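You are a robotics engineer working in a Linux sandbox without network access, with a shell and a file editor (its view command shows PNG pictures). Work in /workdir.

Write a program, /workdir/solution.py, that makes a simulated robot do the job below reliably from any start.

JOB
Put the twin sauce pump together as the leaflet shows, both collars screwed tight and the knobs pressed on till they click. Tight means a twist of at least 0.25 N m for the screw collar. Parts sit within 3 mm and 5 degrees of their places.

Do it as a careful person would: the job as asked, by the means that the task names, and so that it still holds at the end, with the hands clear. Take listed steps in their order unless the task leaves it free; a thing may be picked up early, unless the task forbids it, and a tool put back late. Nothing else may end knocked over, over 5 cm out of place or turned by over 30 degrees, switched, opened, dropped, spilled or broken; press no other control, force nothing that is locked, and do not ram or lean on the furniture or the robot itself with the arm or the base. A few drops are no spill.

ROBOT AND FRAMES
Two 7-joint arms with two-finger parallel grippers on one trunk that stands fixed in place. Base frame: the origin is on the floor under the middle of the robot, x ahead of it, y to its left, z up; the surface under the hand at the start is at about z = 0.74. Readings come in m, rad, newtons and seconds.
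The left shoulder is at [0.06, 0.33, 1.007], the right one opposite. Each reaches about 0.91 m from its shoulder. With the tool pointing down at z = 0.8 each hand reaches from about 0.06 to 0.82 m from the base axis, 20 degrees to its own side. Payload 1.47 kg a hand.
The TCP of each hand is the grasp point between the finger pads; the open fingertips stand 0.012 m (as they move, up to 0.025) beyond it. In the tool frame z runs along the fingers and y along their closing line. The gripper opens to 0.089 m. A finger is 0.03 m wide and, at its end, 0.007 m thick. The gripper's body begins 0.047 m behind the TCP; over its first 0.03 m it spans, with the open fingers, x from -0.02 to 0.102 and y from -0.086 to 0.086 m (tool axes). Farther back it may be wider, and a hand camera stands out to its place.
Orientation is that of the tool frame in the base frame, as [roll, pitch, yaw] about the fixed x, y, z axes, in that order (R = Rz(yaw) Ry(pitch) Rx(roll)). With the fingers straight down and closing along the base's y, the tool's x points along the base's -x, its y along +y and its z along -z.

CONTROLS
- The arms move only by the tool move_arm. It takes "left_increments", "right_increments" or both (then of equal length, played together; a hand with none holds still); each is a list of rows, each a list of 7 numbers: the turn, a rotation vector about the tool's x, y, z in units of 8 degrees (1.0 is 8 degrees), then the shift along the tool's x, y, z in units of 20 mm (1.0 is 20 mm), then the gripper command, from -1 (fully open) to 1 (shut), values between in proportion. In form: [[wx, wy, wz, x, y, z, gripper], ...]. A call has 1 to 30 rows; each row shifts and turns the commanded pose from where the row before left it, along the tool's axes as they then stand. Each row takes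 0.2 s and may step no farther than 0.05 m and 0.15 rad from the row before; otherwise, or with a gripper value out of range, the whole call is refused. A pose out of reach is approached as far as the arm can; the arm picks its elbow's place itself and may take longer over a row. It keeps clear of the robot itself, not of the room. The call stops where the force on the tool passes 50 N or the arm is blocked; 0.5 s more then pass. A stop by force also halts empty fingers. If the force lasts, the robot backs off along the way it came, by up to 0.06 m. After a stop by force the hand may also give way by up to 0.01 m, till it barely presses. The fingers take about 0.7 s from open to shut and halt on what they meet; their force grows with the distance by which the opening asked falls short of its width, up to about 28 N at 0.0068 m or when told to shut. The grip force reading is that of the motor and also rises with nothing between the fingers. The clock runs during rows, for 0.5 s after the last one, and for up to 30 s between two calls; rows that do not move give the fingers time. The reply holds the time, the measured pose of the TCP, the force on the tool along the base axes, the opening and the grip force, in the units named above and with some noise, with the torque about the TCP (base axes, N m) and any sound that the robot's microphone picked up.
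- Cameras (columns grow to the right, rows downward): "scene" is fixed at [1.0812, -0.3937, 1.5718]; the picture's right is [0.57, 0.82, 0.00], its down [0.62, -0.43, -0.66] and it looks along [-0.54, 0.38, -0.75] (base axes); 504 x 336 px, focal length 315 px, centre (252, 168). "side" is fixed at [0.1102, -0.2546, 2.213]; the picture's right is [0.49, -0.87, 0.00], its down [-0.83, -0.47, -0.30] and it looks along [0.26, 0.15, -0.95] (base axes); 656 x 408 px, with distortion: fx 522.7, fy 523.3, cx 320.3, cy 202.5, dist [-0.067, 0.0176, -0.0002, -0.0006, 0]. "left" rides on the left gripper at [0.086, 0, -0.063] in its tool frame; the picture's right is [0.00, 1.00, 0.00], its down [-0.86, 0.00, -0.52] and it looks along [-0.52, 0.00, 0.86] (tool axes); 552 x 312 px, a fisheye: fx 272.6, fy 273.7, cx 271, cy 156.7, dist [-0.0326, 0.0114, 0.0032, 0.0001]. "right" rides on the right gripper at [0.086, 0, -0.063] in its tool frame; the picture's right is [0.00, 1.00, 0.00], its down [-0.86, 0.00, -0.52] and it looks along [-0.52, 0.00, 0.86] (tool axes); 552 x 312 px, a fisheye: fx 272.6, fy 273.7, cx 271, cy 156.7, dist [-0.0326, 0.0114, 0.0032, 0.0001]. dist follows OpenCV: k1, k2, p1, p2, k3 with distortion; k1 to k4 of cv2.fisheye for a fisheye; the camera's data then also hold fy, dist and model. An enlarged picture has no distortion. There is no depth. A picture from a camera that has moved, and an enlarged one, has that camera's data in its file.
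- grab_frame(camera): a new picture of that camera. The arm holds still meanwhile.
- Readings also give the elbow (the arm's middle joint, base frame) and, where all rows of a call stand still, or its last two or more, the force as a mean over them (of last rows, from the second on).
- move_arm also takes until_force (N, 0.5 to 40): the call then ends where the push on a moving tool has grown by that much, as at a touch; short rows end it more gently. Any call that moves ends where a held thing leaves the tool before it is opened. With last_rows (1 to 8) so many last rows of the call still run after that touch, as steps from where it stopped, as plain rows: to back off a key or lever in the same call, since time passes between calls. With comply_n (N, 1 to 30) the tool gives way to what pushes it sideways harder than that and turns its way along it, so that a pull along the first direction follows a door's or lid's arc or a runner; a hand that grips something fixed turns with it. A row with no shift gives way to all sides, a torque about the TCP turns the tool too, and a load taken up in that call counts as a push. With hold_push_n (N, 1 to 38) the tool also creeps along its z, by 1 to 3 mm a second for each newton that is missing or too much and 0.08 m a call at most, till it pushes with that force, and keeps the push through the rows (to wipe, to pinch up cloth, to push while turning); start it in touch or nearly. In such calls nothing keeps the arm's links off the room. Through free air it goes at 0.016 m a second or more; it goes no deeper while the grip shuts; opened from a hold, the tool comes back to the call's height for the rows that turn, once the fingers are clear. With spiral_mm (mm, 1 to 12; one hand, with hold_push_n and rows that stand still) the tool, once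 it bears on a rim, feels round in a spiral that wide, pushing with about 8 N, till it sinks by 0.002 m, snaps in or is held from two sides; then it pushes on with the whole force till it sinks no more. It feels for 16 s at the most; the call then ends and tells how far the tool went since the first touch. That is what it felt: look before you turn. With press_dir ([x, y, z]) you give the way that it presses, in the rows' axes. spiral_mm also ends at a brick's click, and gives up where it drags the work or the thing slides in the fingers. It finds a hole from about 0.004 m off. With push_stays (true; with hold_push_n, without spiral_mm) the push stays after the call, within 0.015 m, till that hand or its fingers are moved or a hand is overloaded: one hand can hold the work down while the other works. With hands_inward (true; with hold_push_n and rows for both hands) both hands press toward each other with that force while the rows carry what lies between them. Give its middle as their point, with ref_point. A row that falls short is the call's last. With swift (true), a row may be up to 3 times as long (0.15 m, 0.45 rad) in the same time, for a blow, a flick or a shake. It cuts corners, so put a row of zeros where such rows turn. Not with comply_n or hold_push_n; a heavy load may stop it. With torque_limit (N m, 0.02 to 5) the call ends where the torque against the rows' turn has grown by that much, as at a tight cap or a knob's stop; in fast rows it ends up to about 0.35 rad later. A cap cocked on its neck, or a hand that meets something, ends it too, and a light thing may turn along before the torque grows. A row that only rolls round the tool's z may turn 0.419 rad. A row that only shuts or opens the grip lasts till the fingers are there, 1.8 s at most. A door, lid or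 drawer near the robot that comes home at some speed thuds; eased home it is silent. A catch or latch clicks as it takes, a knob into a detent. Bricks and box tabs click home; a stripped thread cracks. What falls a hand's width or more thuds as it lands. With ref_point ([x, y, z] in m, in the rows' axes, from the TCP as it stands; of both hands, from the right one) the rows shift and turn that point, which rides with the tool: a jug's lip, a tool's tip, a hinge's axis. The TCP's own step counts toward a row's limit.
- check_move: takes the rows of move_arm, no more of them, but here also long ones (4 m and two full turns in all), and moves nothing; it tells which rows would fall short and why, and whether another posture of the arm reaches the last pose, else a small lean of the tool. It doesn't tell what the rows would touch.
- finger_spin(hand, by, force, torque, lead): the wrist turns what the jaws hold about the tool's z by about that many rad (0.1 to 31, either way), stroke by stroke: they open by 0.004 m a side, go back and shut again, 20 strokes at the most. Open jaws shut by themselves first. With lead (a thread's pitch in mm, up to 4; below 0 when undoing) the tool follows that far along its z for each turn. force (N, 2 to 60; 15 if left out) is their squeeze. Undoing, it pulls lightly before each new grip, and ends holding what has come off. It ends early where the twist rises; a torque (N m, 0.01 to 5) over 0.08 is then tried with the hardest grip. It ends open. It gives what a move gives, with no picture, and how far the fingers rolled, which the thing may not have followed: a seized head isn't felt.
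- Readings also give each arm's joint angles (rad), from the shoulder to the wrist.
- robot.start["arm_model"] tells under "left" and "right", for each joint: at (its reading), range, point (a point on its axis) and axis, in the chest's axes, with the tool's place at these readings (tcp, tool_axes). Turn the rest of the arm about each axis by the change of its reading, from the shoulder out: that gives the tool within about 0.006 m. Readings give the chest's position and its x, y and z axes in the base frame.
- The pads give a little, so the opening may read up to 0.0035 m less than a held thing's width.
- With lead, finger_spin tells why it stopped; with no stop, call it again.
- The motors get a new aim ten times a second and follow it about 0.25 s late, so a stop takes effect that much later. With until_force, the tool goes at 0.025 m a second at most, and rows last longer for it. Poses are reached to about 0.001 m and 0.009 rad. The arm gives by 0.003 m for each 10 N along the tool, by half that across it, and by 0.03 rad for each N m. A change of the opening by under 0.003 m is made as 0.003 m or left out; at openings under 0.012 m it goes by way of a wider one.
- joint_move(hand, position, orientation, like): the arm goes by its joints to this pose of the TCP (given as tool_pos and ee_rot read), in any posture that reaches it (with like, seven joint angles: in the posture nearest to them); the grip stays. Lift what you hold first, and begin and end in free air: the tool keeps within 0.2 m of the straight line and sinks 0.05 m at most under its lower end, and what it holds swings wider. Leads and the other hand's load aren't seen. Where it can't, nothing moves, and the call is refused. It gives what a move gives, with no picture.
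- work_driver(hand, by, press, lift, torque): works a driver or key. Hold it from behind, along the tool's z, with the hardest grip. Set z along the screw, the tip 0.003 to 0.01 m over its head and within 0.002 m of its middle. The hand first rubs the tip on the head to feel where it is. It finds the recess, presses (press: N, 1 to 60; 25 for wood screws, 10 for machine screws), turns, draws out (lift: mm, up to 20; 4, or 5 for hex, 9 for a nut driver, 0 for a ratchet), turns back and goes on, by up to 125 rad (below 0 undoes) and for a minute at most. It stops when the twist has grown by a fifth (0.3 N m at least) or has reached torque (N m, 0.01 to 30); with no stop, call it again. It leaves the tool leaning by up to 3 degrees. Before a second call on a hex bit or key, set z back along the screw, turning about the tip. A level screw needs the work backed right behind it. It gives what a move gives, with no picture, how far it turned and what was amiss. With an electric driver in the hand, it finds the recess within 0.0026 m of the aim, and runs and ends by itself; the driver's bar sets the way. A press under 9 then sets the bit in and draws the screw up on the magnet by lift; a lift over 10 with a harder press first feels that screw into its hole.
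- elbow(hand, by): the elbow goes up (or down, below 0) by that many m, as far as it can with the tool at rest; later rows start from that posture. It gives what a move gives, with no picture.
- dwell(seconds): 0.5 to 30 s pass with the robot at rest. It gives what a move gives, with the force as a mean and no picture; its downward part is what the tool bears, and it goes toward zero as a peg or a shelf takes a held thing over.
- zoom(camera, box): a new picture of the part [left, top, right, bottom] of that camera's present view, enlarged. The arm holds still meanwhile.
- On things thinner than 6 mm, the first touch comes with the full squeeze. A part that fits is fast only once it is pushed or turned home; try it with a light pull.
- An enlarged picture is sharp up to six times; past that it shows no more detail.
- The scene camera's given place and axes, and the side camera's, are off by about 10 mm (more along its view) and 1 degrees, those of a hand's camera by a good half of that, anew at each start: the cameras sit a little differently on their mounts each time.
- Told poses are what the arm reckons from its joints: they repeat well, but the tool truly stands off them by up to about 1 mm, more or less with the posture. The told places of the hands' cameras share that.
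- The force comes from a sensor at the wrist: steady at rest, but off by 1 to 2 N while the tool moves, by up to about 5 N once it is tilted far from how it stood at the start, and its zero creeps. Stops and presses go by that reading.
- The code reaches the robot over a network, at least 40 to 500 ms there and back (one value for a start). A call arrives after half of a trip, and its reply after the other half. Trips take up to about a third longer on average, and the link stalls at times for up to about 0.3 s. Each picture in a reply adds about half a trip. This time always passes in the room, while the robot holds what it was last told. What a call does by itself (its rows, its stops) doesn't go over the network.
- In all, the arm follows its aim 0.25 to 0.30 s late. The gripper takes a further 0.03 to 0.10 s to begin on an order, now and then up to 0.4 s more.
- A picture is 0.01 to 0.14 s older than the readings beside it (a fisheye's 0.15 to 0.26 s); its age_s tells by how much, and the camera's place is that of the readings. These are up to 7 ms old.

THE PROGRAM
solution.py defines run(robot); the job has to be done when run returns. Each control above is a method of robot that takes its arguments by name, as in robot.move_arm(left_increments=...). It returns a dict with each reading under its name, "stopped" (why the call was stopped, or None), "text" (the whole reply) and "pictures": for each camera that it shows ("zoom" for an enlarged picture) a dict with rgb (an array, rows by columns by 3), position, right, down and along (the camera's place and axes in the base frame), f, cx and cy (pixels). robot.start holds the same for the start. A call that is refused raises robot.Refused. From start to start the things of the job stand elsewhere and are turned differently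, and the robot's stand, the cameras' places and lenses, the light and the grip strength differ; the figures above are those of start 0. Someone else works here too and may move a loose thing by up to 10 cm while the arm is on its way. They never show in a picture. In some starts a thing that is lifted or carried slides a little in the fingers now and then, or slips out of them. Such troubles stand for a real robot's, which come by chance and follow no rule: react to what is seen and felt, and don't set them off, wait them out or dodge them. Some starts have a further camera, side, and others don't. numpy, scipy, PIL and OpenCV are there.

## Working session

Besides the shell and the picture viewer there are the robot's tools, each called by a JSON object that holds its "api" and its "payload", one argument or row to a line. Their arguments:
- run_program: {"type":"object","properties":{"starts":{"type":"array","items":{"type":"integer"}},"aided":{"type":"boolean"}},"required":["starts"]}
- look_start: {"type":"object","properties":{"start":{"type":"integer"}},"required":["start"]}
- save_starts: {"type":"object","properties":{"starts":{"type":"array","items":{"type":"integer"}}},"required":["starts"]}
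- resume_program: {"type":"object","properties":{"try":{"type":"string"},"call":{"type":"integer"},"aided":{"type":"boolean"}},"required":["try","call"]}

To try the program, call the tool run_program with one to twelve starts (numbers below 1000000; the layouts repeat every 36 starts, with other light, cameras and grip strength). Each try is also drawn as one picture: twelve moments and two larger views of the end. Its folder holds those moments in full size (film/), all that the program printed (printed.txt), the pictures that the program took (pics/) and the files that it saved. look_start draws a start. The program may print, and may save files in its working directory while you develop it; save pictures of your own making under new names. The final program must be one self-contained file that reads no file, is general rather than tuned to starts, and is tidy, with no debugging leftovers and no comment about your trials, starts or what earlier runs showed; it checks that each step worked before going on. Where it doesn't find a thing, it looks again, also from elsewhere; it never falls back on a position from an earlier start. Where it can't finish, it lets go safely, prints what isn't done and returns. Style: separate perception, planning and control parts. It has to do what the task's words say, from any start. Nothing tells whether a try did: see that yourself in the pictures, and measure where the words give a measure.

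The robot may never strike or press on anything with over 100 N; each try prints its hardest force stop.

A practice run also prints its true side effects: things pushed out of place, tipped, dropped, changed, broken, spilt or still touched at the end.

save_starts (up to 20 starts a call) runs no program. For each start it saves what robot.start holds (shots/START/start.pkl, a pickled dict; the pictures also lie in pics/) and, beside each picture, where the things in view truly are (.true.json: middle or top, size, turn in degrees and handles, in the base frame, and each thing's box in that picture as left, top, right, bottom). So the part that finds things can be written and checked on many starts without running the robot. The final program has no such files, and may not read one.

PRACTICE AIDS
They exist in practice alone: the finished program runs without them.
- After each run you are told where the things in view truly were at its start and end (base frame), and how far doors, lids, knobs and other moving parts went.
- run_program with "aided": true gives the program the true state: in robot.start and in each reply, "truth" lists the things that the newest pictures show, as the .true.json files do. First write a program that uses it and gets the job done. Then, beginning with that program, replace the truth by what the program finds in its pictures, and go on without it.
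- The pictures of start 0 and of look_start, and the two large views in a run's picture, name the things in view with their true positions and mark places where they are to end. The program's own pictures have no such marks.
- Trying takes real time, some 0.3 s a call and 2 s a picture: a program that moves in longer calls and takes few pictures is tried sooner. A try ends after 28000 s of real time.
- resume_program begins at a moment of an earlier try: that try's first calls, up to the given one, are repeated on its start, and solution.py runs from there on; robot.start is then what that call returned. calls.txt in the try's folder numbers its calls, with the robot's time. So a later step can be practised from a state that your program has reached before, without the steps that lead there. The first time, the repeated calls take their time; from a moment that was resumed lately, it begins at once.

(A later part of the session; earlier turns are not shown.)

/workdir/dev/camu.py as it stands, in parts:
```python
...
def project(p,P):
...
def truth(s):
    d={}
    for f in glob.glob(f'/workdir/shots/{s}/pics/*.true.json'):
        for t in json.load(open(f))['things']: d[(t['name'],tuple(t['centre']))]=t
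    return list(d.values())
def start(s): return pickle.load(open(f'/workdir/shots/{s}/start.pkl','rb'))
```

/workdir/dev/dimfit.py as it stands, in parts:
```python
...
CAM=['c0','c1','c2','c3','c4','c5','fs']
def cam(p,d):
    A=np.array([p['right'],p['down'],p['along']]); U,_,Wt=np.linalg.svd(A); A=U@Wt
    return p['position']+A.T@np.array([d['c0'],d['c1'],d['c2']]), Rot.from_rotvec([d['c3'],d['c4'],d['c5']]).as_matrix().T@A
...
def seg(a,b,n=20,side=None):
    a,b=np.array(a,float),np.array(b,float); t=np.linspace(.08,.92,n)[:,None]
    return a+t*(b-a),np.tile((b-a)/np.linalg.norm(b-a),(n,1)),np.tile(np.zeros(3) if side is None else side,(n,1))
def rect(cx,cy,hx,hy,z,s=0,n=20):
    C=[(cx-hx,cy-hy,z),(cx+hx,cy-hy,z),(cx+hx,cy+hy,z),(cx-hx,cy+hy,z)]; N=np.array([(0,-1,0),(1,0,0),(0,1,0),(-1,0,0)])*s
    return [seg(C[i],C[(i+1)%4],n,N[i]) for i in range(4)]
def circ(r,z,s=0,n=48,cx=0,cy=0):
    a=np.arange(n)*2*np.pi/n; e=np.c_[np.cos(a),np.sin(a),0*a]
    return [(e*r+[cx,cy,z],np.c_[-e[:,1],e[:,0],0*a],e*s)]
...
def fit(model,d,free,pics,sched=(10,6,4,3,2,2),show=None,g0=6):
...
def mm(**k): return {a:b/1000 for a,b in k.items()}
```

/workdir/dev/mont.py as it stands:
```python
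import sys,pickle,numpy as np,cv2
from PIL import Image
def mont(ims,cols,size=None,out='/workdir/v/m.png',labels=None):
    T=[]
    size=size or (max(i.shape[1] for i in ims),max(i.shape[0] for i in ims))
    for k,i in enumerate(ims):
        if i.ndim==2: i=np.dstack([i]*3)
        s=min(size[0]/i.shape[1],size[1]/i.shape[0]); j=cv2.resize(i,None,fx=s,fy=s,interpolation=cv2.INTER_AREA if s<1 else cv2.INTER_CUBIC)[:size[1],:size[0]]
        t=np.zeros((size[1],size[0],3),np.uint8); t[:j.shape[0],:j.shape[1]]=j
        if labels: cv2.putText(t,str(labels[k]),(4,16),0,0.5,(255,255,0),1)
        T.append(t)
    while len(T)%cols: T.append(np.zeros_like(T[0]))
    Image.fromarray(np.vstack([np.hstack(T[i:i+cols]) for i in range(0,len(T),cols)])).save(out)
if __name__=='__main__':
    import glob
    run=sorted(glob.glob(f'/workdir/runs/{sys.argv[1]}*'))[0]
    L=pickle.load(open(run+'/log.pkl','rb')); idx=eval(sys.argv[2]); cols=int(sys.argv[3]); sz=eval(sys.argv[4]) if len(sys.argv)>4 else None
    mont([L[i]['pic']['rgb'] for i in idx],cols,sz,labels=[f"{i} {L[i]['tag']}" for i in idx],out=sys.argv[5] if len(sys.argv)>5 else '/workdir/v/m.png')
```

View /workdir/v/m.png

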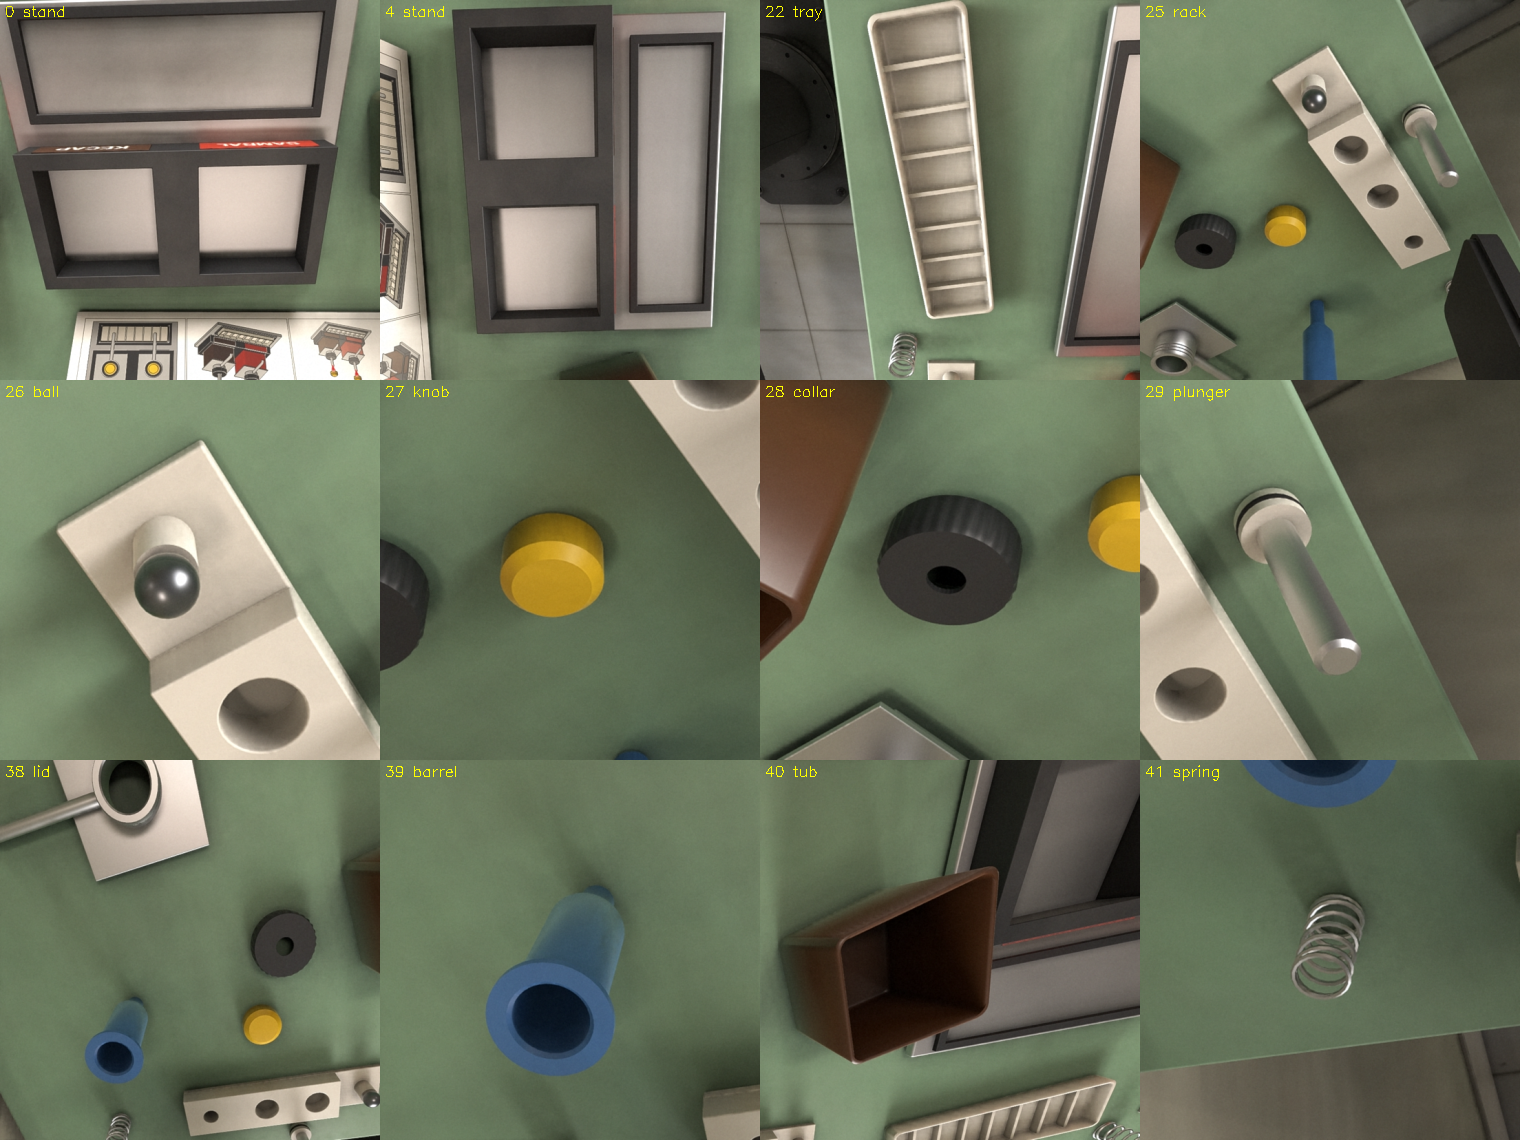

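```bash
cd /workdir/dev; python3 -c "
from camu import *
import collections
Z=collections.defaultdict(collections.Counter)
for s in range(36):
    for t in truth(s): Z[t['name']][(t['centre'][2],t['tilt'])]+=1
for k,v in Z.items(): print(k,dict(v))
for s in range(36):
    T=truth(s); st=start(s)
    print(s,[(t['centre'][:2],t['yaw']) for t in T if 'stand' in t['name']],np.round(st['left_tool_pos'],2),np.round(st['left_ee_rot'],1),np.round(st['right_tool_pos'],2),np.round(st['right_ee_rot'],1),np.round(st['chest position'],3),[(t['name'],t['centre']) for t in T if t['name'] in('spring','plunger','pump barrel') and t['centre'][2] not in (.758,.777,.794)])
print(start(0)['text'])
"
```

```text
pump stand {(0.762, 0): 36}
drip tray {(0.749, 0): 36}
red tub {(0.787, 0): 36}
spout lid {(0.756, 0): 72}
pump barrel {(0.794, 0): 71, (0.799, 0): 1}
valve ball {(0.768, 0): 72}
spring {(0.758, 0): 72}
plunger {(0.777, 0): 72}
brown tub {(0.787, 0): 36}
screw collar {(0.748, 0): 36}
push knob {(0.749, 0): 36}
0 [([0.576, -0.006], -88.0)] [0.43 0.18 1.05] [-3.1  0.  -3.1] [ 0.44 -0.13  1.  ] [ 3.1  0.  -3.1] [-0.    -0.     1.007] []
1 [([0.553, -0.01], -87.0)] [0.42 0.2  1.03] [ 3.1  0.  -3.1] [ 0.42 -0.2   1.02] [ 3.1  0.  -3.1] [ 0.    -0.     1.007] []
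2 [([0.613, -0.005], -89.0)] [0.43 0.16 1.07] [-3.1  0.  -3.1] [ 0.39 -0.24  1.04] [-3.1  0.  -3.1] [-0.     0.     1.007] []
3 [([0.579, -0.001], -88.0)] [0.44 0.14 1.02] [ 3.1  0.  -3.1] [ 0.41 -0.21  1.08] [ 3.1  0.  -3.1] [0.    0.    1.007] []
4 [([0.645, 0.019], 88.0)] [0.44 0.24 1.01] [ 3.1  0.  -3.1] [ 0.43 -0.17  1.01] [-3.1  0.  -3.1] [0.    0.    1.007] []
5 [([0.627, -0.078], -95.0)] [0.44 0.16 0.99] [3.1 0.  3.1] [ 0.55 -0.28  1.  ] [-3.1  0.  -3.1] [-0.     0.     1.007] []
6 [([0.54, 0.005], -90.0)] [0.42 0.2  1.04] [ 3.1  0.  -3.1] [ 0.36 -0.15  1.09] [ 3.1  0.  -3.1] [-0.     0.     1.007] []
7 [([0.579, 0.027], -91.0)] [0.37 0.27 1.07] [ 3.1  0.  -3.1] [ 0.44 -0.14  1.06] [ 3.1  0.  -3.1] [ 0.    -0.     1.007] []
8 [([0.543, -0.011], -94.0)] [0.41 0.2  1.06] [-3.1  0.   3.1] [ 0.43 -0.16  1.07] [-3.1  0.   3.1] [0.    0.    1.007] []
9 [([0.656, 0.049], -88.0)] [0.43 0.16 1.  ] [3.1 0.  3.1] [ 0.45 -0.66  1.08] [ 3.1  0.  -3.1] [-0.    -0.     1.007] []
10 [([0.629, -0.081], -87.0)] [0.45 0.09 1.03] [ 3.1  0.  -3.1] [ 0.44 -0.27  0.99] [3.1 0.  3.1] [-0.     0.     1.007] []
11 [([0.625, -0.094], -90.0)] [0.45 0.12 1.  ] [-3.1  0.  -3.1] [ 0.39 -0.25  1.04] [ 3.1  0.  -3.1] [ 0.    -0.     1.007] []
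12 [([0.646, -0.063], 89.0)] [0.38 0.09 1.09] [-3.1  0.   3.1] [ 0.41 -0.21  1.02] [-3.1  0.  -3.1] [-0.    -0.     1.007] []
13 [([0.632, -0.029], -90.0)] [0.46 0.08 1.03] [ 3.1  0.  -3.1] [ 0.38 -0.27  1.07] [3.1 0.  3.1] [ 0.    -0.     1.007] []
14 [([0.62, 0.038], -176.0)] [0.43 0.17 1.02] [ 3.1 -0.   3.1] [ 0.44 -0.16  1.  ] [-3.1  0.  -3.1] [-0.    -0.     1.007] []
15 [([0.661, -0.078], -96.0)] [0.44 0.15 1.  ] [ 3.1  0.  -3.1] [ 0.61 -0.27  0.99] [-3.1  0.  -3.1] [ 0.    -0.     1.007] []
16 [([0.518, -0.027], -90.0)] [0.45 0.12 1.03] [-3.1 -0.   3.1] [ 0.43 -0.25  1.02] [-3.1 -0.  -3.1] [ 0.    -0.     1.007] []
17 [([0.597, -0.073], -89.0)] [0.46 0.02 0.99] [ 3.1  0.  -3.1] [ 0.39 -0.25  1.05] [-3.1  0.  -3.1] [ 0.    -0.     1.007] []
18 [([0.6, -0.073], -85.0)] [0.38 0.09 1.06] [ 3.1  0.  -3.1] [ 0.41 -0.21  1.09] [-3.1  0.  -3.1] [-0.     0.     1.007] []
19 [([0.664, -0.068], -91.0)] [0.38 0.08 1.09] [-3.1  0.  -3.1] [ 0.49 -0.29  1.  ] [ 3.1  0.  -3.1] [ 0.    -0.     1.007] []
20 [([0.583, -0.025], -88.0)] [0.43 0.17 1.02] [-3.1  0.  -3.1] [ 0.37 -0.12  1.08] [-3.1  0.   3.1] [ 0.    -0.     1.007] []
21 [([0.609, -0.078], -93.0)] [0.43 0.16 1.06] [ 3.1  0.  -3.1] [ 0.33 -0.63  1.05] [-3.1  0.  -3.1] [0.    0.    1.007] []
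22 [([0.7, 0.014], -92.0)] [0.43 0.16 1.  ] [3.1 0.  3.1] [ 0.37 -0.12  1.09] [ 3.1  0.  -3.1] [ 0.    -0.     1.007] []
23 [([0.569, -0.018], -88.0)] [0.43 0.17 1.01] [ 3.1  0.  -3.1] [ 0.49 -0.3   1.02] [-3.1  0.  -3.1] [-0.     0.     1.007] []
24 [([0.643, -0.037], -89.0)] [0.5  0.11 1.02] [-3.1  0.  -3.1] [ 0.43 -0.18  1.06] [-3.1  0.   3.1] [-0.    -0.     1.007] []
25 [([0.516, -0.033], -94.0)] [0.44 0.15 1.02] [-3.1  0.   3.1] [ 0.43 -0.18  1.  ] [ 3.1  0.  -3.1] [ 0.    -0.     1.007] [('pump barrel', [0.322, -0.31, 0.799])]
26 [([0.583, -0.087], -88.0)] [0.39 0.06 1.06] [-3.1  0.   3.1] [ 0.4  -0.23  1.09] [ 3.1  0.  -3.1] [0.    0.    1.007] []
27 [([0.626, -0.006], 7.0)] [0.61 0.25 1.  ] [-3.1  0.  -3.1] [ 0.41 -0.22  1.03] [-3.1  0.  -3.1] [0.    0.    1.007] []
28 [([0.687, -0.074], -94.0)] [0.38 0.08 1.09] [ 3.1  0.  -3.1] [ 0.42 -0.2   1.04] [-3.1  0.  -3.1] [-0.    -0.     1.007] []
29 [([0.544, -0.04], -94.0)] [0.44 0.15 1.01] [3.1 0.  3.1] [ 0.41 -0.22  1.08] [-3.1  0.  -3.1] [0.    0.    1.007] []
30 [([0.597, 0.044], -91.0)] [0.44 0.25 1.02] [ 3.1  0.  -3.1] [ 0.42 -0.2   1.04] [-3.1  0.  -3.1] [-0.    -0.     1.007] []
31 [([0.625, 0.069], -172.0)] [0.4  0.23 1.08] [-3.1  0.  -3.1] [ 0.44 -0.15  0.99] [-3.1  0.   3.1] [0.    0.    1.007] []
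32 [([0.578, -0.062], -92.0)] [0.44 0.14 1.07] [ 3.1 -0.   3.1] [ 0.43 -0.27  1.09] [ 3.1  0.  -3.1] [0.    0.    1.007] []
33 [([0.645, -0.078], -92.0)] [0.43 0.18 1.06] [-3.1  0.  -3.1] [ 0.42 -0.18  1.08] [ 3.1  0.  -3.1] [0.    0.    1.007] []
34 [([0.605, -0.041], -88.0)] [0.43 0.16 1.01] [3.1 0.  3.1] [ 0.42 -0.19  1.06] [3.1 0.  3.1] [ 0.    -0.     1.007] []
35 [([0.602, 0.033], -94.0)] [0.48 0.2  1.  ] [-3.1  0.  -3.1] [ 0.42 -0.19  1.07] [ 3.1  0.  -3.1] [-0.     0.     1.007] []
clock: 0.0
left_tool_pos: [0.4267, 0.1786, 1.0537]
left_ee_rot: [-3.142, 0.0, -3.141]
left_ft_force: [0.0, 0.0, 0.0]
left_ft_torque: [0.0, 0.0, 0.0]
left_opening: 0.089
left_finger_force: 0.0
left_joint angles: [0.686, -0.29, -0.255, 2.079, -0.073, 1.344, -2.683]
left_elbow: [0.0411, 0.3622, 1.302]
right_tool_pos: [0.4434, -0.131, 0.9972]
right_ee_rot: [3.141, 0.0, -3.14]
right_ft_force: [0.0, 0.0, 0.0]
right_ft_torque: [0.0, 0.0, 0.0]
right_opening: 0.089
right_finger_force: 0.0
right_joint angles: [0.923, -0.157, -0.419, 2.11, -0.07, 1.178, -2.608]
right_elbow: [0.0779, -0.3419, 1.3039]
chest position: [-0.0, -0.0, 1.0068]
chest axes: [[1.0, 0.0, 0.0], [0.0, 1.0, 0.0], [0.0, 0.0, 1.0]]
```

```bash
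cd /workdir/dev; python3 -c "
from camu import *
from mont import mont
ims=[start(s)['pictures']['left']['rgb'] for s in (1,4,6,9,14,19,21,27,31)]
mont(ims,3,labels=[1,4,6,9,14,19,21,27,31])
"
```

```text
(no output)
```

View /workdir/v/m.png

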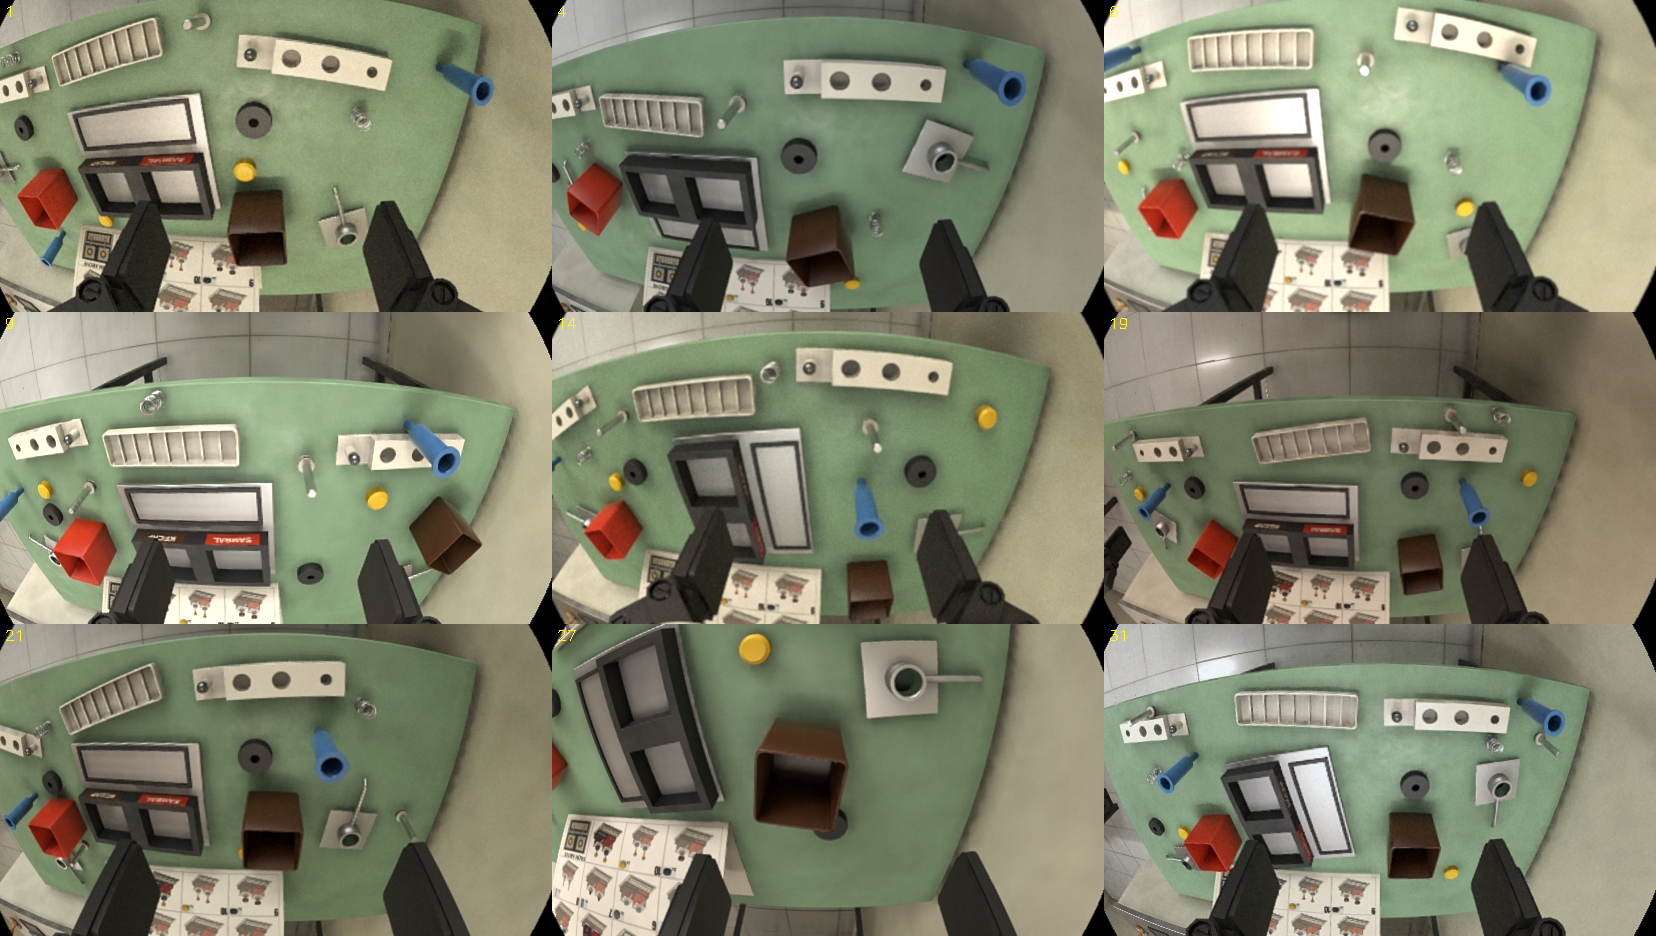

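```bash
cd /workdir/dev; python3 -c "
import pickle,numpy as np
L=pickle.load(open('../runs/005_start0/log.pkl','rb'))
def und(u,v):
    x,y=(u-271)/272.6,(v-156.7)/273.7; d=np.hypot(x,y); th=d
    for i in range(9): th=d/(1-0.0326*th**2+0.0114*th**4+0.0032*th**6)
    return np.array([x,y])*np.tan(th)/d
for i in (0,1,14,17,22,25,26,27,29,38,41,43,45):
    l=L[i];p=l['pic'];b=l['box']; h,w=p['rgb'].shape[:2]
    print(np.round(b),w,h,round(p['f']),'x',np.round([-p['cx']/p['f'],(w-p['cx'])/p['f']],3),'y',np.round([-p['cy']/p['f'],(h-p['cy'])/p['f']],3),'| c',und((b[0]+b[2])/2,(b[1]+b[3])/2).round(3),und(b[0],b[1]).round(3),und(b[2],b[3]).round(3),und(b[0],b[3]).round(3),und(b[2],b[1]).round(3))
"; ls ../runs/005_start0 ../runs/005_start0/pics | head -30; cat ../runs/005_start0/pics/$(ls ../runs/005_start0/pics | grep json | sed -n 12p)
cat > d4.py <<'E'
from dimfit import *
L=pickle.load(open('../runs/005_start0/log.pkl','rb'))
d=pickle.load(open('d3.pkl','rb')); C={k:d[k] for k in CAM}
P=[L[i]['pic'] for i in (25,30,35)]
def back(p,u,z):
    c,A=cam(p,C); r=A.T@[(u[0]-p['cx'])/p['f'],(u[1]-p['cy'])/p['f'],1]; return c+r*(z-c[2])/r[2]
k=552/380
for u,z in(((188,47),.748),((132,80),.748),((262,268),.765),((310,250),.765),((211,150),.765),((243,197),.765),((274,242),.765),((169,138),.765)): print(back(P[0],np.array(u)*k,z).round(4))
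mont([p['rgb'] for p in P],3)
E
python3 d4.py
```

```text
[160.   0. 381. 191.] 552 552 555 x [-0.5    0.495] y [-0.782  0.213] | c [-0.002 -0.228] [-0.5   -0.703] [0.431 0.134] [-0.436  0.134] [ 0.494 -0.702]
[162.   0. 383. 191.] 552 552 555 x [-0.49   0.506] y [-0.782  0.213] | c [ 0.004 -0.228] [-0.492 -0.702] [0.439 0.133] [-0.43   0.133] [ 0.503 -0.704]
[110 170 440 312] 552 552 337 x [-0.792  0.848] y [-0.407  1.233] | c [0.015 0.319] [-0.68   0.056] [0.847 0.776] [-0.792  0.761] [0.725 0.057]
[200 180 340 312] 552 552 918 x [-0.305  0.296] y [0.074 0.675] | c [-0.004  0.34 ] [-0.268  0.088] [0.296 0.663] [-0.305  0.664] [0.26  0.087]
[157.   0. 387. 196.] 552 552 530 x [-0.516  0.527] y [-0.798  0.245] | c [ 0.003 -0.217] [-0.518 -0.707] [0.46  0.157] [-0.453  0.156] [ 0.527 -0.708]
[181.  83. 393. 295.] 552 552 599 x [-0.382  0.54 ] y [-0.306  0.616] | c [0.058 0.118] [-0.356 -0.29 ] [0.541 0.61 ] [-0.384  0.586] [ 0.499 -0.301]
[241.  91. 333. 183.] 552 552 1577 x [-0.113  0.237] y [-0.251  0.099] | c [ 0.058 -0.071] [-0.114 -0.245] [0.232 0.1  ] [-0.112  0.098] [ 0.236 -0.248]
[222. 174. 314. 266.] 552 552 1506 x [-0.195  0.171] y [0.063 0.43 ] | c [-0.013  0.236] [-0.184  0.064] [0.167 0.428] [-0.195  0.43 ] [0.158 0.064]
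[312. 117. 408. 213.] 552 552 1336 x [0.152 0.565] y [-0.172  0.242] | c [0.341 0.031] [ 0.154 -0.148] [0.566 0.231] [0.155 0.21 ] [ 0.561 -0.162]
[154.   0. 388. 150.] 552 552 519 x [-0.531  0.532] y [-0.898  0.165] | c [-0.001 -0.31 ] [-0.534 -0.71 ] [ 0.459 -0.028] [-0.462 -0.028] [ 0.53  -0.709]
[175. 147. 267. 239.] 552 552 1500 x [-0.383 -0.015] y [-0.039  0.329] | c [-0.186  0.133] [-0.368 -0.039] [-0.014  0.309] [-0.381  0.325] [-0.013 -0.037]
[139.  79. 281. 220.] 552 552 941 x [-0.549  0.038] y [-0.324  0.262] | c [-0.229 -0.027] [-0.548 -0.323] [0.036 0.236] [-0.542  0.259] [ 0.036 -0.294]
[364. 146. 456. 238.] 552 552 1106 x [0.357 0.856] y [-0.086  0.413] | c [0.567 0.143] [ 0.355 -0.042] [0.854 0.373] [0.368 0.32 ] [ 0.82  -0.049]
../runs/005_start0:
calls.txt
film
film.png
log.pkl
pics
printed.txt
solution.py

../runs/005_start0/pics:
000_left.json
000_left.png
000_right.json
000_right.png
000_scene.json
000_scene.png
000_side.json
000_side.png
005_zoom.json
005_zoom.png
009_zoom.json
009_zoom.png
012_zoom.json
012_zoom.png
016_zoom.json
016_zoom.png
020_zoom.json
020_zoom.png
024_zoom.json
024_zoom.png
{"position": [0.6845, -0.0006, 1.0684], "right": [-0.0035, -1.0, -0.0026], "down": [-0.8521, 0.0016, 0.5233], "along": [-0.5233, 0.004, -0.8521], "f": 551.9, "cx": 275.8, "cy": 432.8, "age_s": 0.18}[0.3615 0.1915 0.748 ]
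[0.4049 0.1916 0.748 ]
[0.4037 0.3874 0.765 ]
[0.3615 0.3885 0.765 ]
[0.3831 0.2586 0.765 ]
[0.3829 0.3086 0.765 ]
[0.3826 0.3644 0.765 ]
[0.4025 0.2347 0.765 ]
```

View /workdir/v/m.png

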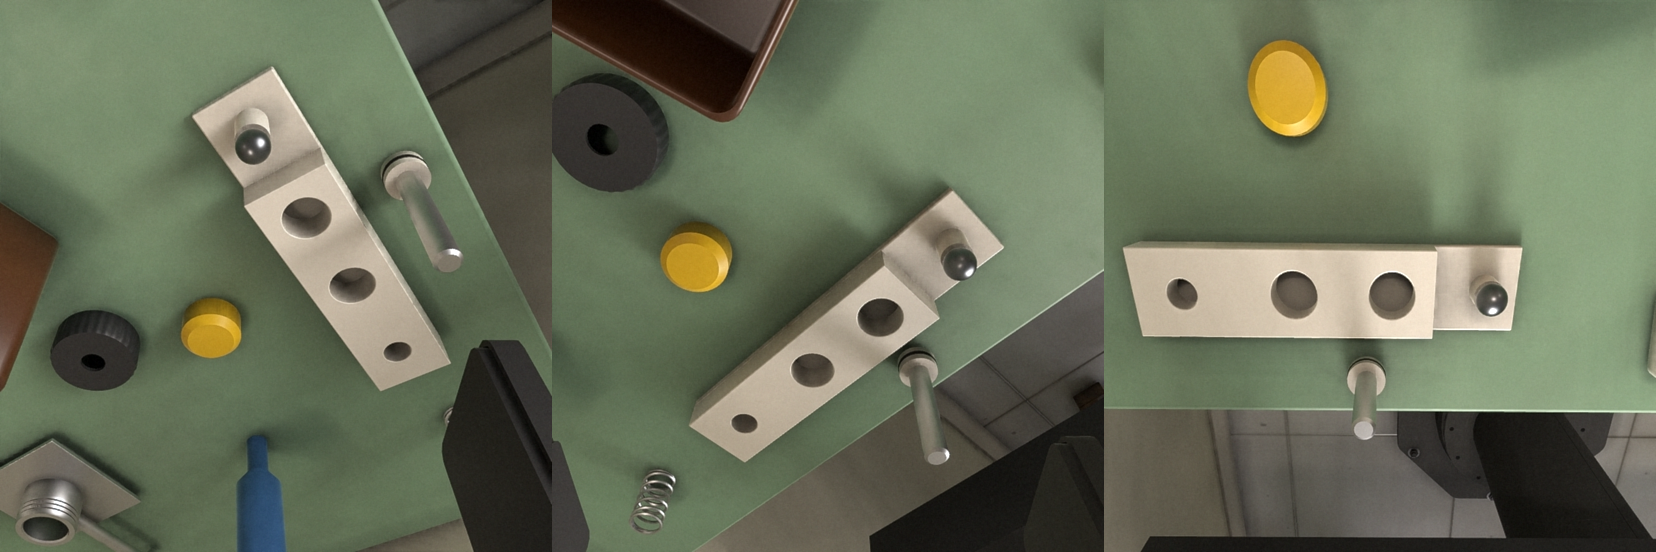

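```bash
cd /workdir/dev; cat > d4.py <<'E'
from dimfit import *
L=pickle.load(open('../runs/005_start0/log.pkl','rb'))
d=pickle.load(open('d3.pkl','rb')); C={k:d[k] for k in CAM}
P=[L[i]['pic'] for i in (25,30,35,26,31,36)]
def ball(d,c):
    c=Rot.from_rotvec([0,0,-d['yaw']]).apply(c-[d['x'],d['y'],d['z']]); B=np.array([0,0,d['bz']]); v=c-B; D=np.linalg.norm(v); v/=D; a=np.cross(v,[1,0,0]); a/=np.linalg.norm(a); b=np.cross(v,a); t=np.arange(32)[:,None]*np.pi/16
    e=np.cos(t)*a+np.sin(t)*b; return [(B+e*d['br']*np.sqrt(1-(d['br']/D)**2)+v*d['br']**2/D,np.cross(v,e),0*e)]
def rack(d,c):
    return rect((d['a']+d['b'])/2,0,(d['b']-d['a'])/2,d['w'],d['h'],1)+[seg((d['e'],-d['w'],d['l']),(d['e'],d['w'],d['l']),10,(-1,0,0)),seg((d['e'],-d['w'],d['l']),(d['a'],-d['w'],d['l']),10,(0,-1,0)),seg((d['e'],d['w'],d['l']),(d['a'],d['w'],d['l']),10,(0,1,0))]+sum([circ(d[f'r{i}'],d['h'],-1,24,d[f'x{i}']) for i in range(3)],[])+ball(d,c)
e=dict(C,x=.383,y=.211,z=.74,yaw=np.radians(90),**mm(a=23,b=177,w=21.5,h=25,e=-20,l=5,x0=47.5,x1=97.5,x2=153,r0=12,r1=12,r2=7,bz=28,br=8))
e=fit(rack,e,['x','y','yaw','h'],P,(14,10,6,4))
e=fit(rack,e,'x y yaw a b w h e l x0 x1 x2 r0 r1 r2 bz br'.split(),P,(8,6,4,3,2,2),show=6)
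E
python3 d4.py; python3 - <<'E'
from camu import *
from mont import mont
ims=[]
for s in (0,4,27,28):
    p=start(s)['pictures']['scene']; ims.append(cv2.resize(p['rgb'],None,fx=1.6,fy=1.6,interpolation=cv2.INTER_CUBIC))
mont(ims,2,out='/workdir/v/m2.png')
E
```

```text
x=384.17 y=210.67 yaw=1566.79 h=25.98 med px 0.97 541
x=384.21 y=210.40 yaw=1574.59 a=22.51 b=181.88 w=21.61 h=22.44 e=-17.87 l=5.14 x0=49.89 x1=100.05 x2=157.16 r0=11.94 r1=11.93 r2=7.72 bz=28.88 br=7.73 med px 0.22 548
```

View /workdir/v/m2.png

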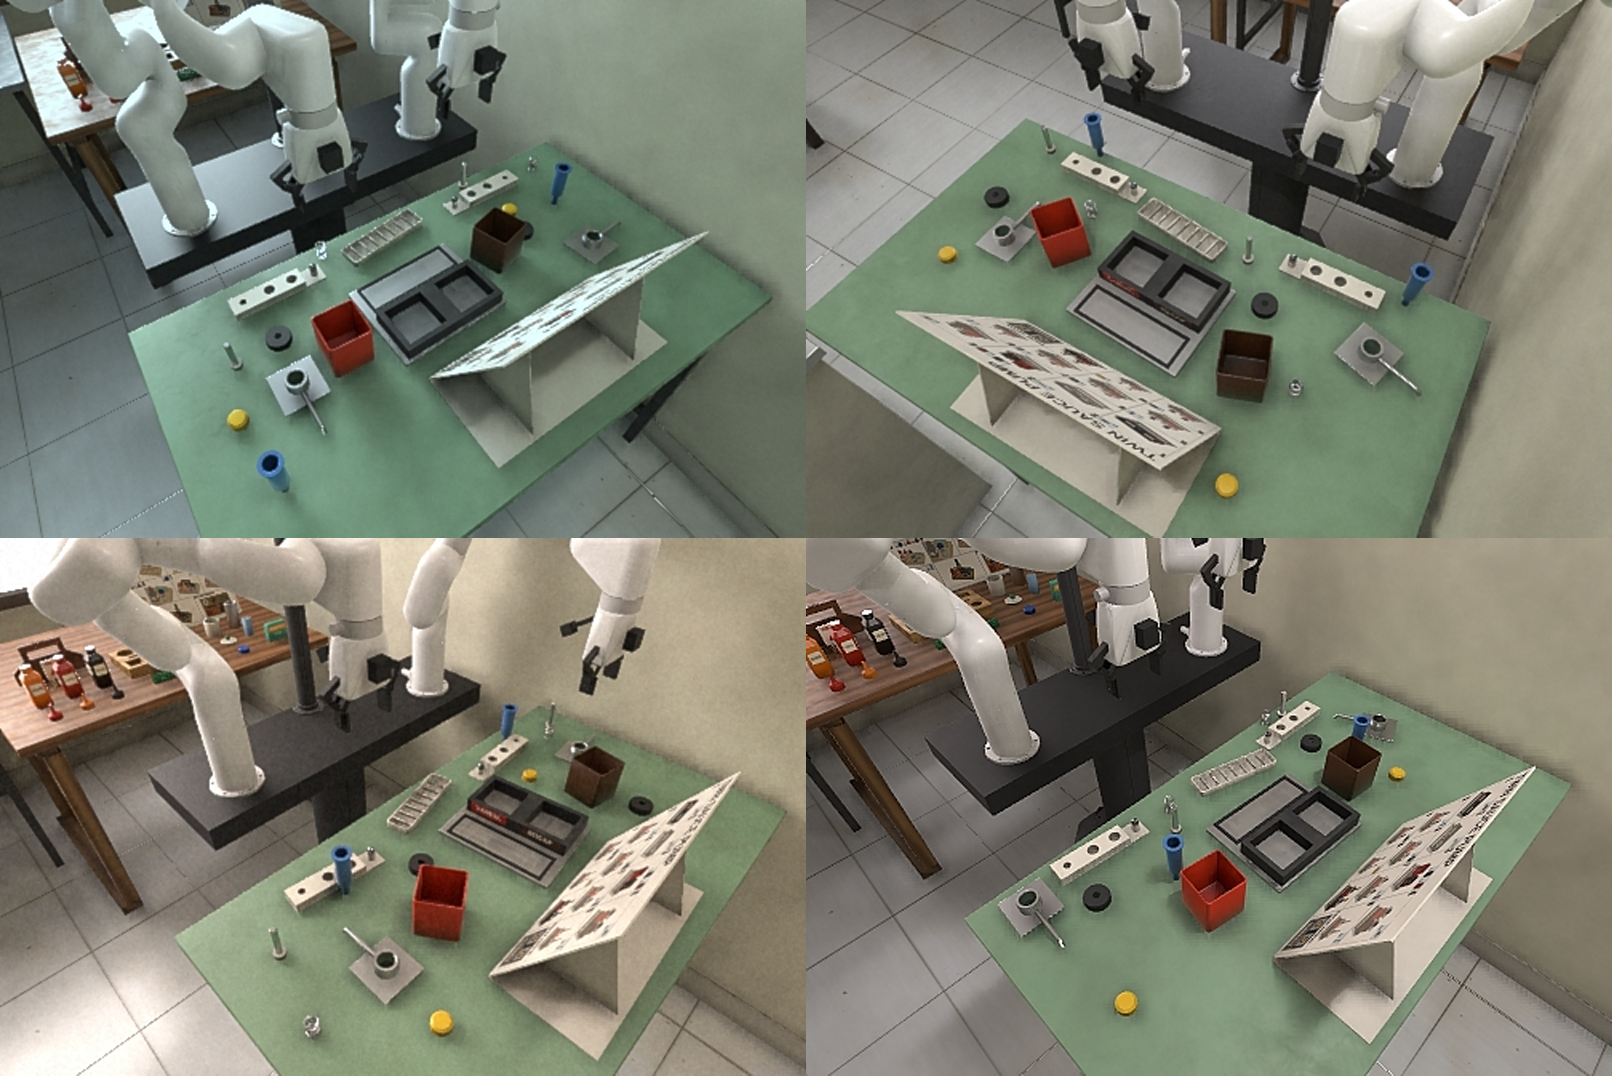

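```bash
mkdir -p /workdir/src && cd /workdir/src
cat > a_geometry.py <<'E'
"""Puts the twin sauce pump together with two arms, guided by the hand cameras.

The parts of this file: geometry, models, perception, planning, control and the job.
Lengths are in m and angles in rad, except in the models' drawings, which are in mm.
"""
import itertools
from dataclasses import dataclass, field, replace

import cv2
import numpy as np
from scipy.spatial.transform import Rotation


class Trouble(Exception):
    """A step did not go as planned."""


# ======================================================================================
# Geometry
# ======================================================================================

MM = 0.001
DEG = np.pi / 180
AHEAD, LEFT, UP = np.eye(3)


def unit(vectors):
    return vectors / np.maximum(np.linalg.norm(vectors, axis=-1, keepdims=True), 1e-12)


def wrap(angle, period=2 * np.pi):
    return (angle + period / 2) % period - period / 2


def turn(axis, angle):
    """Rotation matrices about one unit axis, for an angle or an array of them."""
    cross = np.cross(np.eye(3), axis)
    angle = np.asarray(angle, float)[..., None, None]
    return np.eye(3) + np.sin(angle) * cross + (1 - np.cos(angle)) * (cross @ cross)


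def frame(position=(0, 0, 0), rotation=np.eye(3)):
    """4 x 4 poses; positions and rotations broadcast against each other."""
    position = np.asarray(position, float)
    pose = np.zeros(np.broadcast_shapes(position.shape[:-1], rotation.shape[:-2]) + (4, 4))
    pose[..., :3, :3], pose[..., :3, 3], pose[..., 3, 3] = rotation, position, 1
    return pose


def upright(position=(0, 0, 0), yaw=0.0):
    return frame(position, turn(UP, yaw))


def raised(pose, height):
    return frame(np.multiply.outer(height, UP)) @ pose


def transform(pose, points):
    return points @ np.swapaxes(pose[..., :3, :3], -1, -2) + pose[..., None, :3, 3]


def yaw_of(pose):
    return np.arctan2(pose[..., 1, 0], pose[..., 0, 0])


def tilt_of(pose):
    return np.arccos(np.clip(pose[2, 2], -1, 1))


def rotation_vector(matrix):
    return Rotation.from_matrix(matrix).as_rotvec()


def rotation_matrix(vector):
    return Rotation.from_rotvec(vector).as_matrix()


def pointing_down(yaw, lean):
    """Tool orientation: at yaw 0 the camera is on the -x side; a positive lean lifts the camera."""
    return turn(UP, yaw) @ np.diag([-1.0, 1.0, -1.0]) @ turn(LEFT, lean)


def place_prisms(prisms, pose):
    """Prisms are rows of x, y, yaw, half length, half width, rounding and top; they reach down without end."""
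    placed = np.array(prisms, float).reshape(-1, 7)
    placed[:, :2] = placed[:, :2] @ turn(UP, yaw_of(pose))[:2, :2].T + pose[:2, 3]
    placed[:, 2] += yaw_of(pose)
    placed[:, 6] += pose[2, 3]
    return placed


def prism_distance(prisms, points):
    """Signed distance from each point to the nearest of the prisms."""
    points = np.asarray(points, np.float32)
    nearest = np.full(points.shape[:-1], np.inf, np.float32)
    for x, y, yaw, length, width, rounding, top in np.asarray(prisms, np.float32):
        dx, dy = points[..., 0] - x, points[..., 1] - y
        along = np.abs(dx * np.cos(yaw) + dy * np.sin(yaw)) - length
        across = np.abs(dy * np.cos(yaw) - dx * np.sin(yaw)) - width
        nearest = np.minimum(nearest, corner_distance(corner_distance(along, across) - rounding, points[..., 2] - top))
    return nearest


def corner_distance(a, b):
    return np.sqrt(np.maximum(a, 0) ** 2 + np.maximum(b, 0) ** 2) + np.minimum(np.maximum(a, b), 0)


E
cat > b_robot.py <<'E'
# ======================================================================================
# Models: the robot
# ======================================================================================

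FULL_OPENING = 0.089
CAMERA_PLACE = np.array([0.086, 0.0, -0.063])
CAMERA_PITCH = 31 * DEG


def fingertip(opening):
    """How far the fingertips stand beyond the TCP; they swing forward as the jaws close."""
    return np.sqrt(0.055 ** 2 - (opening / 2 - 0.009) ** 2) - 0.030


def gripper_spheres(opening):
    """Rows of x, y, z and radius that cover the hand, in the tool frame."""
    half, tip = opening / 2 / MM, fingertip(opening) / MM
    finger = [(x, half + 3.5, tip - 3, 4) for x in (-11.5, -4, 4, 11.5)]
    finger += [(x, half + 7, tip - back, 7.5) for x in (-8, 0, 8) for back in (13, 24, 35)]
    finger += [(0, half + 14, tip - 49, 14), (0, half + 28, tip - 62, 12), (0, half + 40, tip - 72, 12),
               (0, half / 2 + 30, tip - 85, 18), (0, half / 2 + 14, tip - 68, 15)]
    fingers = [(x, side * y, z, radius) for x, y, z, radius in finger for side in (-1, 1)]
    body = [(0, y, -72, 25) for y in (-32, 0, 32)] + [(0, y, -110, 35) for y in (-22, 22)]
    body += [(0, 0, -155, 45), (0, 0, -205, 45), (0, 0, -255, 48), (-45, 0, -100, 23), (-45, 0, -120, 20)]
    camera = [(90, 0, -70, 20), (88, 0, -92, 22), (58, 0, -115, 18)]
    return np.array(fingers + body + camera) * MM


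class Kinematics:
    """Forward and inverse kinematics of one arm, for whole arrays of postures at once."""

    def __init__(self, start, side):
        model, chest = start["arm_model"][side], np.array(start["chest position"])
        self.outward = 1 if side == "left" else -1
        self.reference = np.array(model["at"])
        self.limits = np.array(model["range"])
        self.points = np.array(model["point"]) + chest
        self.axes = unit(np.array(model["axis"]))
        self.tool = frame(np.array(model["tcp"]) + chest, Rotation.from_matrix(np.array(model["tool_axes"]).T).as_matrix())
        self.shoulder = self.points[0]
        self.span = np.linalg.norm(np.diff(self.points[[0, 3, 4]], axis=0), axis=1).sum()

    def forward(self, joints):
        """A point on each joint's axis, the axes and the tool's pose."""
        rotation = np.broadcast_to(np.eye(3), joints.shape[:-1] + (3, 3))
        shift, points, axes = 0.0, [], []
        for point, axis, angle in zip(self.points, self.axes, np.moveaxis(joints - self.reference, -1, 0)):
            points.append(rotation @ point + shift)
            axes.append(rotation @ axis)
            rotation = rotation @ turn(axis, angle)
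            shift = points[-1] - rotation @ point
        return np.stack(points, -2), np.stack(axes, -2), frame(shift, rotation) @ self.tool

    def inverse(self, poses, swivel):
        """Joint angles for the poses, with the elbow swung inward by swivel, and whether each was reached."""
        swivel = np.broadcast_to(swivel, len(poses))[:, None]
        offset = poses[:, :3, 3] - self.shoulder
        bearing = np.arctan2(offset[:, 1], offset[:, 0])
        joints = np.tile([0, 0.3, 0, 1.6, 0, 1.2, 0], (len(poses), 1))
        joints[:, 0] = -self.outward * bearing
        joints[:, 6] = wrap(self.outward * (yaw_of(poses) - bearing))
        for _ in range(16):
            points, axes, tool = self.forward(joints)
            reach = unit(points[:, 4] - self.shoulder)
            level = unit(np.cross(UP, reach))
            normal = level * np.cos(swivel) + self.outward * np.cross(reach, level) * np.sin(swivel)
            error = np.c_[poses[:, :3, 3] - tool[:, :3, 3],
                          0.3 * rotation_vector(poses[:, :3, :3] @ tool[:, :3, :3].transpose(0, 2, 1)),
                          0.3 * ((self.shoulder - points[:, 3]) * normal).sum(1)]
            elbow = (np.cross(axes, points[:, 3:4] - points) * normal[:, None]).sum(2) * (np.arange(7) < 3)
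            jacobian = np.dstack([np.cross(axes, tool[:, None, :3, 3] - points), 0.3 * axes, 0.3 * elbow])
            damped = jacobian @ jacobian.transpose(0, 2, 1) + 1e-4 * np.eye(7)
            step = np.linalg.solve(damped, jacobian @ error[..., None])[..., 0]
            joints = joints + step * np.minimum(1, 0.5 / (np.abs(step).max(1, keepdims=True) + 1e-12))
            joints[:, 6] = wrap(joints[:, 6])
        return joints, (np.linalg.norm(error[:, :6], axis=1) < 0.5 * MM) & (self.slack(joints) > 0.05)

    def slack(self, joints):
        """The least angle that is left to any joint's limit."""
        return np.minimum(joints - self.limits[:, 0], self.limits[:, 1] - joints).min(-1)

    def stretch(self, poses):
        """How much farther the wrist could get from the shoulder at these poses, at best."""
        axis = poses[..., :3, 2]
        offset = poses[..., :3, 3] - 0.247 * axis - self.shoulder
        along = (offset * axis).sum(-1)
        return self.span - np.hypot(along, np.linalg.norm(np.cross(offset, axis), axis=-1) - 0.076)

    def link_spheres(self, joints):
        """Centres and radii of spheres that cover the upper arm, the forearm and the wrist."""
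        points, axes, _ = self.forward(joints)
        shoulder, upper, elbow, wrist = (points[..., i, :] for i in (0, 2, 3, 4))
        forearm = axes[..., 4, :] * np.sign(((elbow - wrist) * axes[..., 4, :]).sum(-1, keepdims=True))
        elbow_side, wrist_side = self.outward * axes[..., 3, :], self.outward * axes[..., 5, :]
        spheres = [((shoulder + upper) / 2, 0.055), (upper - 0.2 * (upper - shoulder), 0.055), (elbow, 0.055),
                   (elbow + 0.06 * elbow_side, 0.05), (wrist + 0.31 * forearm + 0.04 * elbow_side, 0.05),
                   (wrist + 0.23 * forearm, 0.05), (wrist + 0.15 * forearm, 0.05),
                   (wrist + 0.07 * forearm + 0.04 * wrist_side, 0.05), (wrist, 0.05), (wrist + 0.06 * wrist_side, 0.045)]
        return np.stack([centre for centre, _ in spheres], -2), np.array([radius for _, radius in spheres])


E
cat > ../dev/build.py <<'E'
"build.py [extra files...] : joins src/*.py (+ extras) into solution.py; `from build import S` gives the namespace"
import glob,sys,types
def text(extra=()): return ''.join(open(f).read() for f in sorted(glob.glob('/workdir/src/*.py'))+list(extra)).rstrip('\n')+'\n'
if __name__=='__main__':
    t=text(sys.argv[1:]); compile(t,'solution','exec'); open('/workdir/solution.py','w').write(t); print(t.count('\n'),'lines')
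else:
    open('/tmp/sol_dev.py','w').write(text()); sys.path.insert(0,'/tmp'); import sol_dev as S
E
cd ../dev; cat > t1.py <<'E'
from build import S
from camu import *
from mont import mont
import time
ims=[]
for s,c in ((0,'side'),(27,'side'),(4,'scene'),(9,'side')):
    st=start(s); p=st['pictures'][c]; k=800/p['rgb'].shape[1]; im=cv2.resize(p['rgb'],None,fx=k,fy=k,interpolation=cv2.INTER_CUBIC)
    for h in('left','right'):
        K=S.Kinematics(st,h); q=np.array(st[h+'_joint angles']); C,r=K.link_spheres(q); T=K.forward(q)[2]; g=S.gripper_spheres(.089)
        for P,rr in zip(np.r_[C,S.transform(T,g[:,:3])],np.r_[r,g[:,3]]):
            u=project(p,P)*k; d=(P-p['position'])@p['along']; cv2.circle(im,(int(u[0]),int(u[1])),int(rr/d*p['f']*k),(255,0,255),1)
    ims.append(im)
mont(ims,2)
K=S.Kinematics(start(0),'left'); n=1000; rng=np.random.default_rng(0)
P=S.frame(rng.uniform([.25,-.15,.75],[.85,.55,1.15],(n,3)),S.pointing_down(rng.uniform(0,6.28,n),rng.uniform(-.3,.6,n)))
for sw in (0,.5,-.4):
    t=time.time(); q,ok=K.inverse(P,sw); st=K.stretch(P); print(time.time()-t,ok.mean(),[(a,ok[(st>a)&(st<b)].mean().round(2)) for a,b in((-1,0),(0,.005),(.005,.01),(.01,.02),(.02,.05),(.05,.2),(.2,1))])
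E
python3 t1.py
```

```text
0.12753653526306152 0.717 [(-1, np.float64(0.0)), (0, np.float64(0.86)), (0.005, np.float64(0.91)), (0.01, np.float64(1.0)), (0.02, np.float64(0.95)), (0.05, np.float64(0.97)), (0.2, np.float64(0.94))]
0.0989222526550293 0.718 [(-1, np.float64(0.0)), (0, np.float64(1.0)), (0.005, np.float64(1.0)), (0.01, np.float64(1.0)), (0.02, np.float64(0.95)), (0.05, np.float64(0.96)), (0.2, np.float64(0.95))]
0.11746382713317871 0.704 [(-1, np.float64(0.0)), (0, np.float64(0.86)), (0.005, np.float64(0.91)), (0.01, np.float64(1.0)), (0.02, np.float64(0.89)), (0.05, np.float64(0.94)), (0.2, np.float64(0.94))]
```

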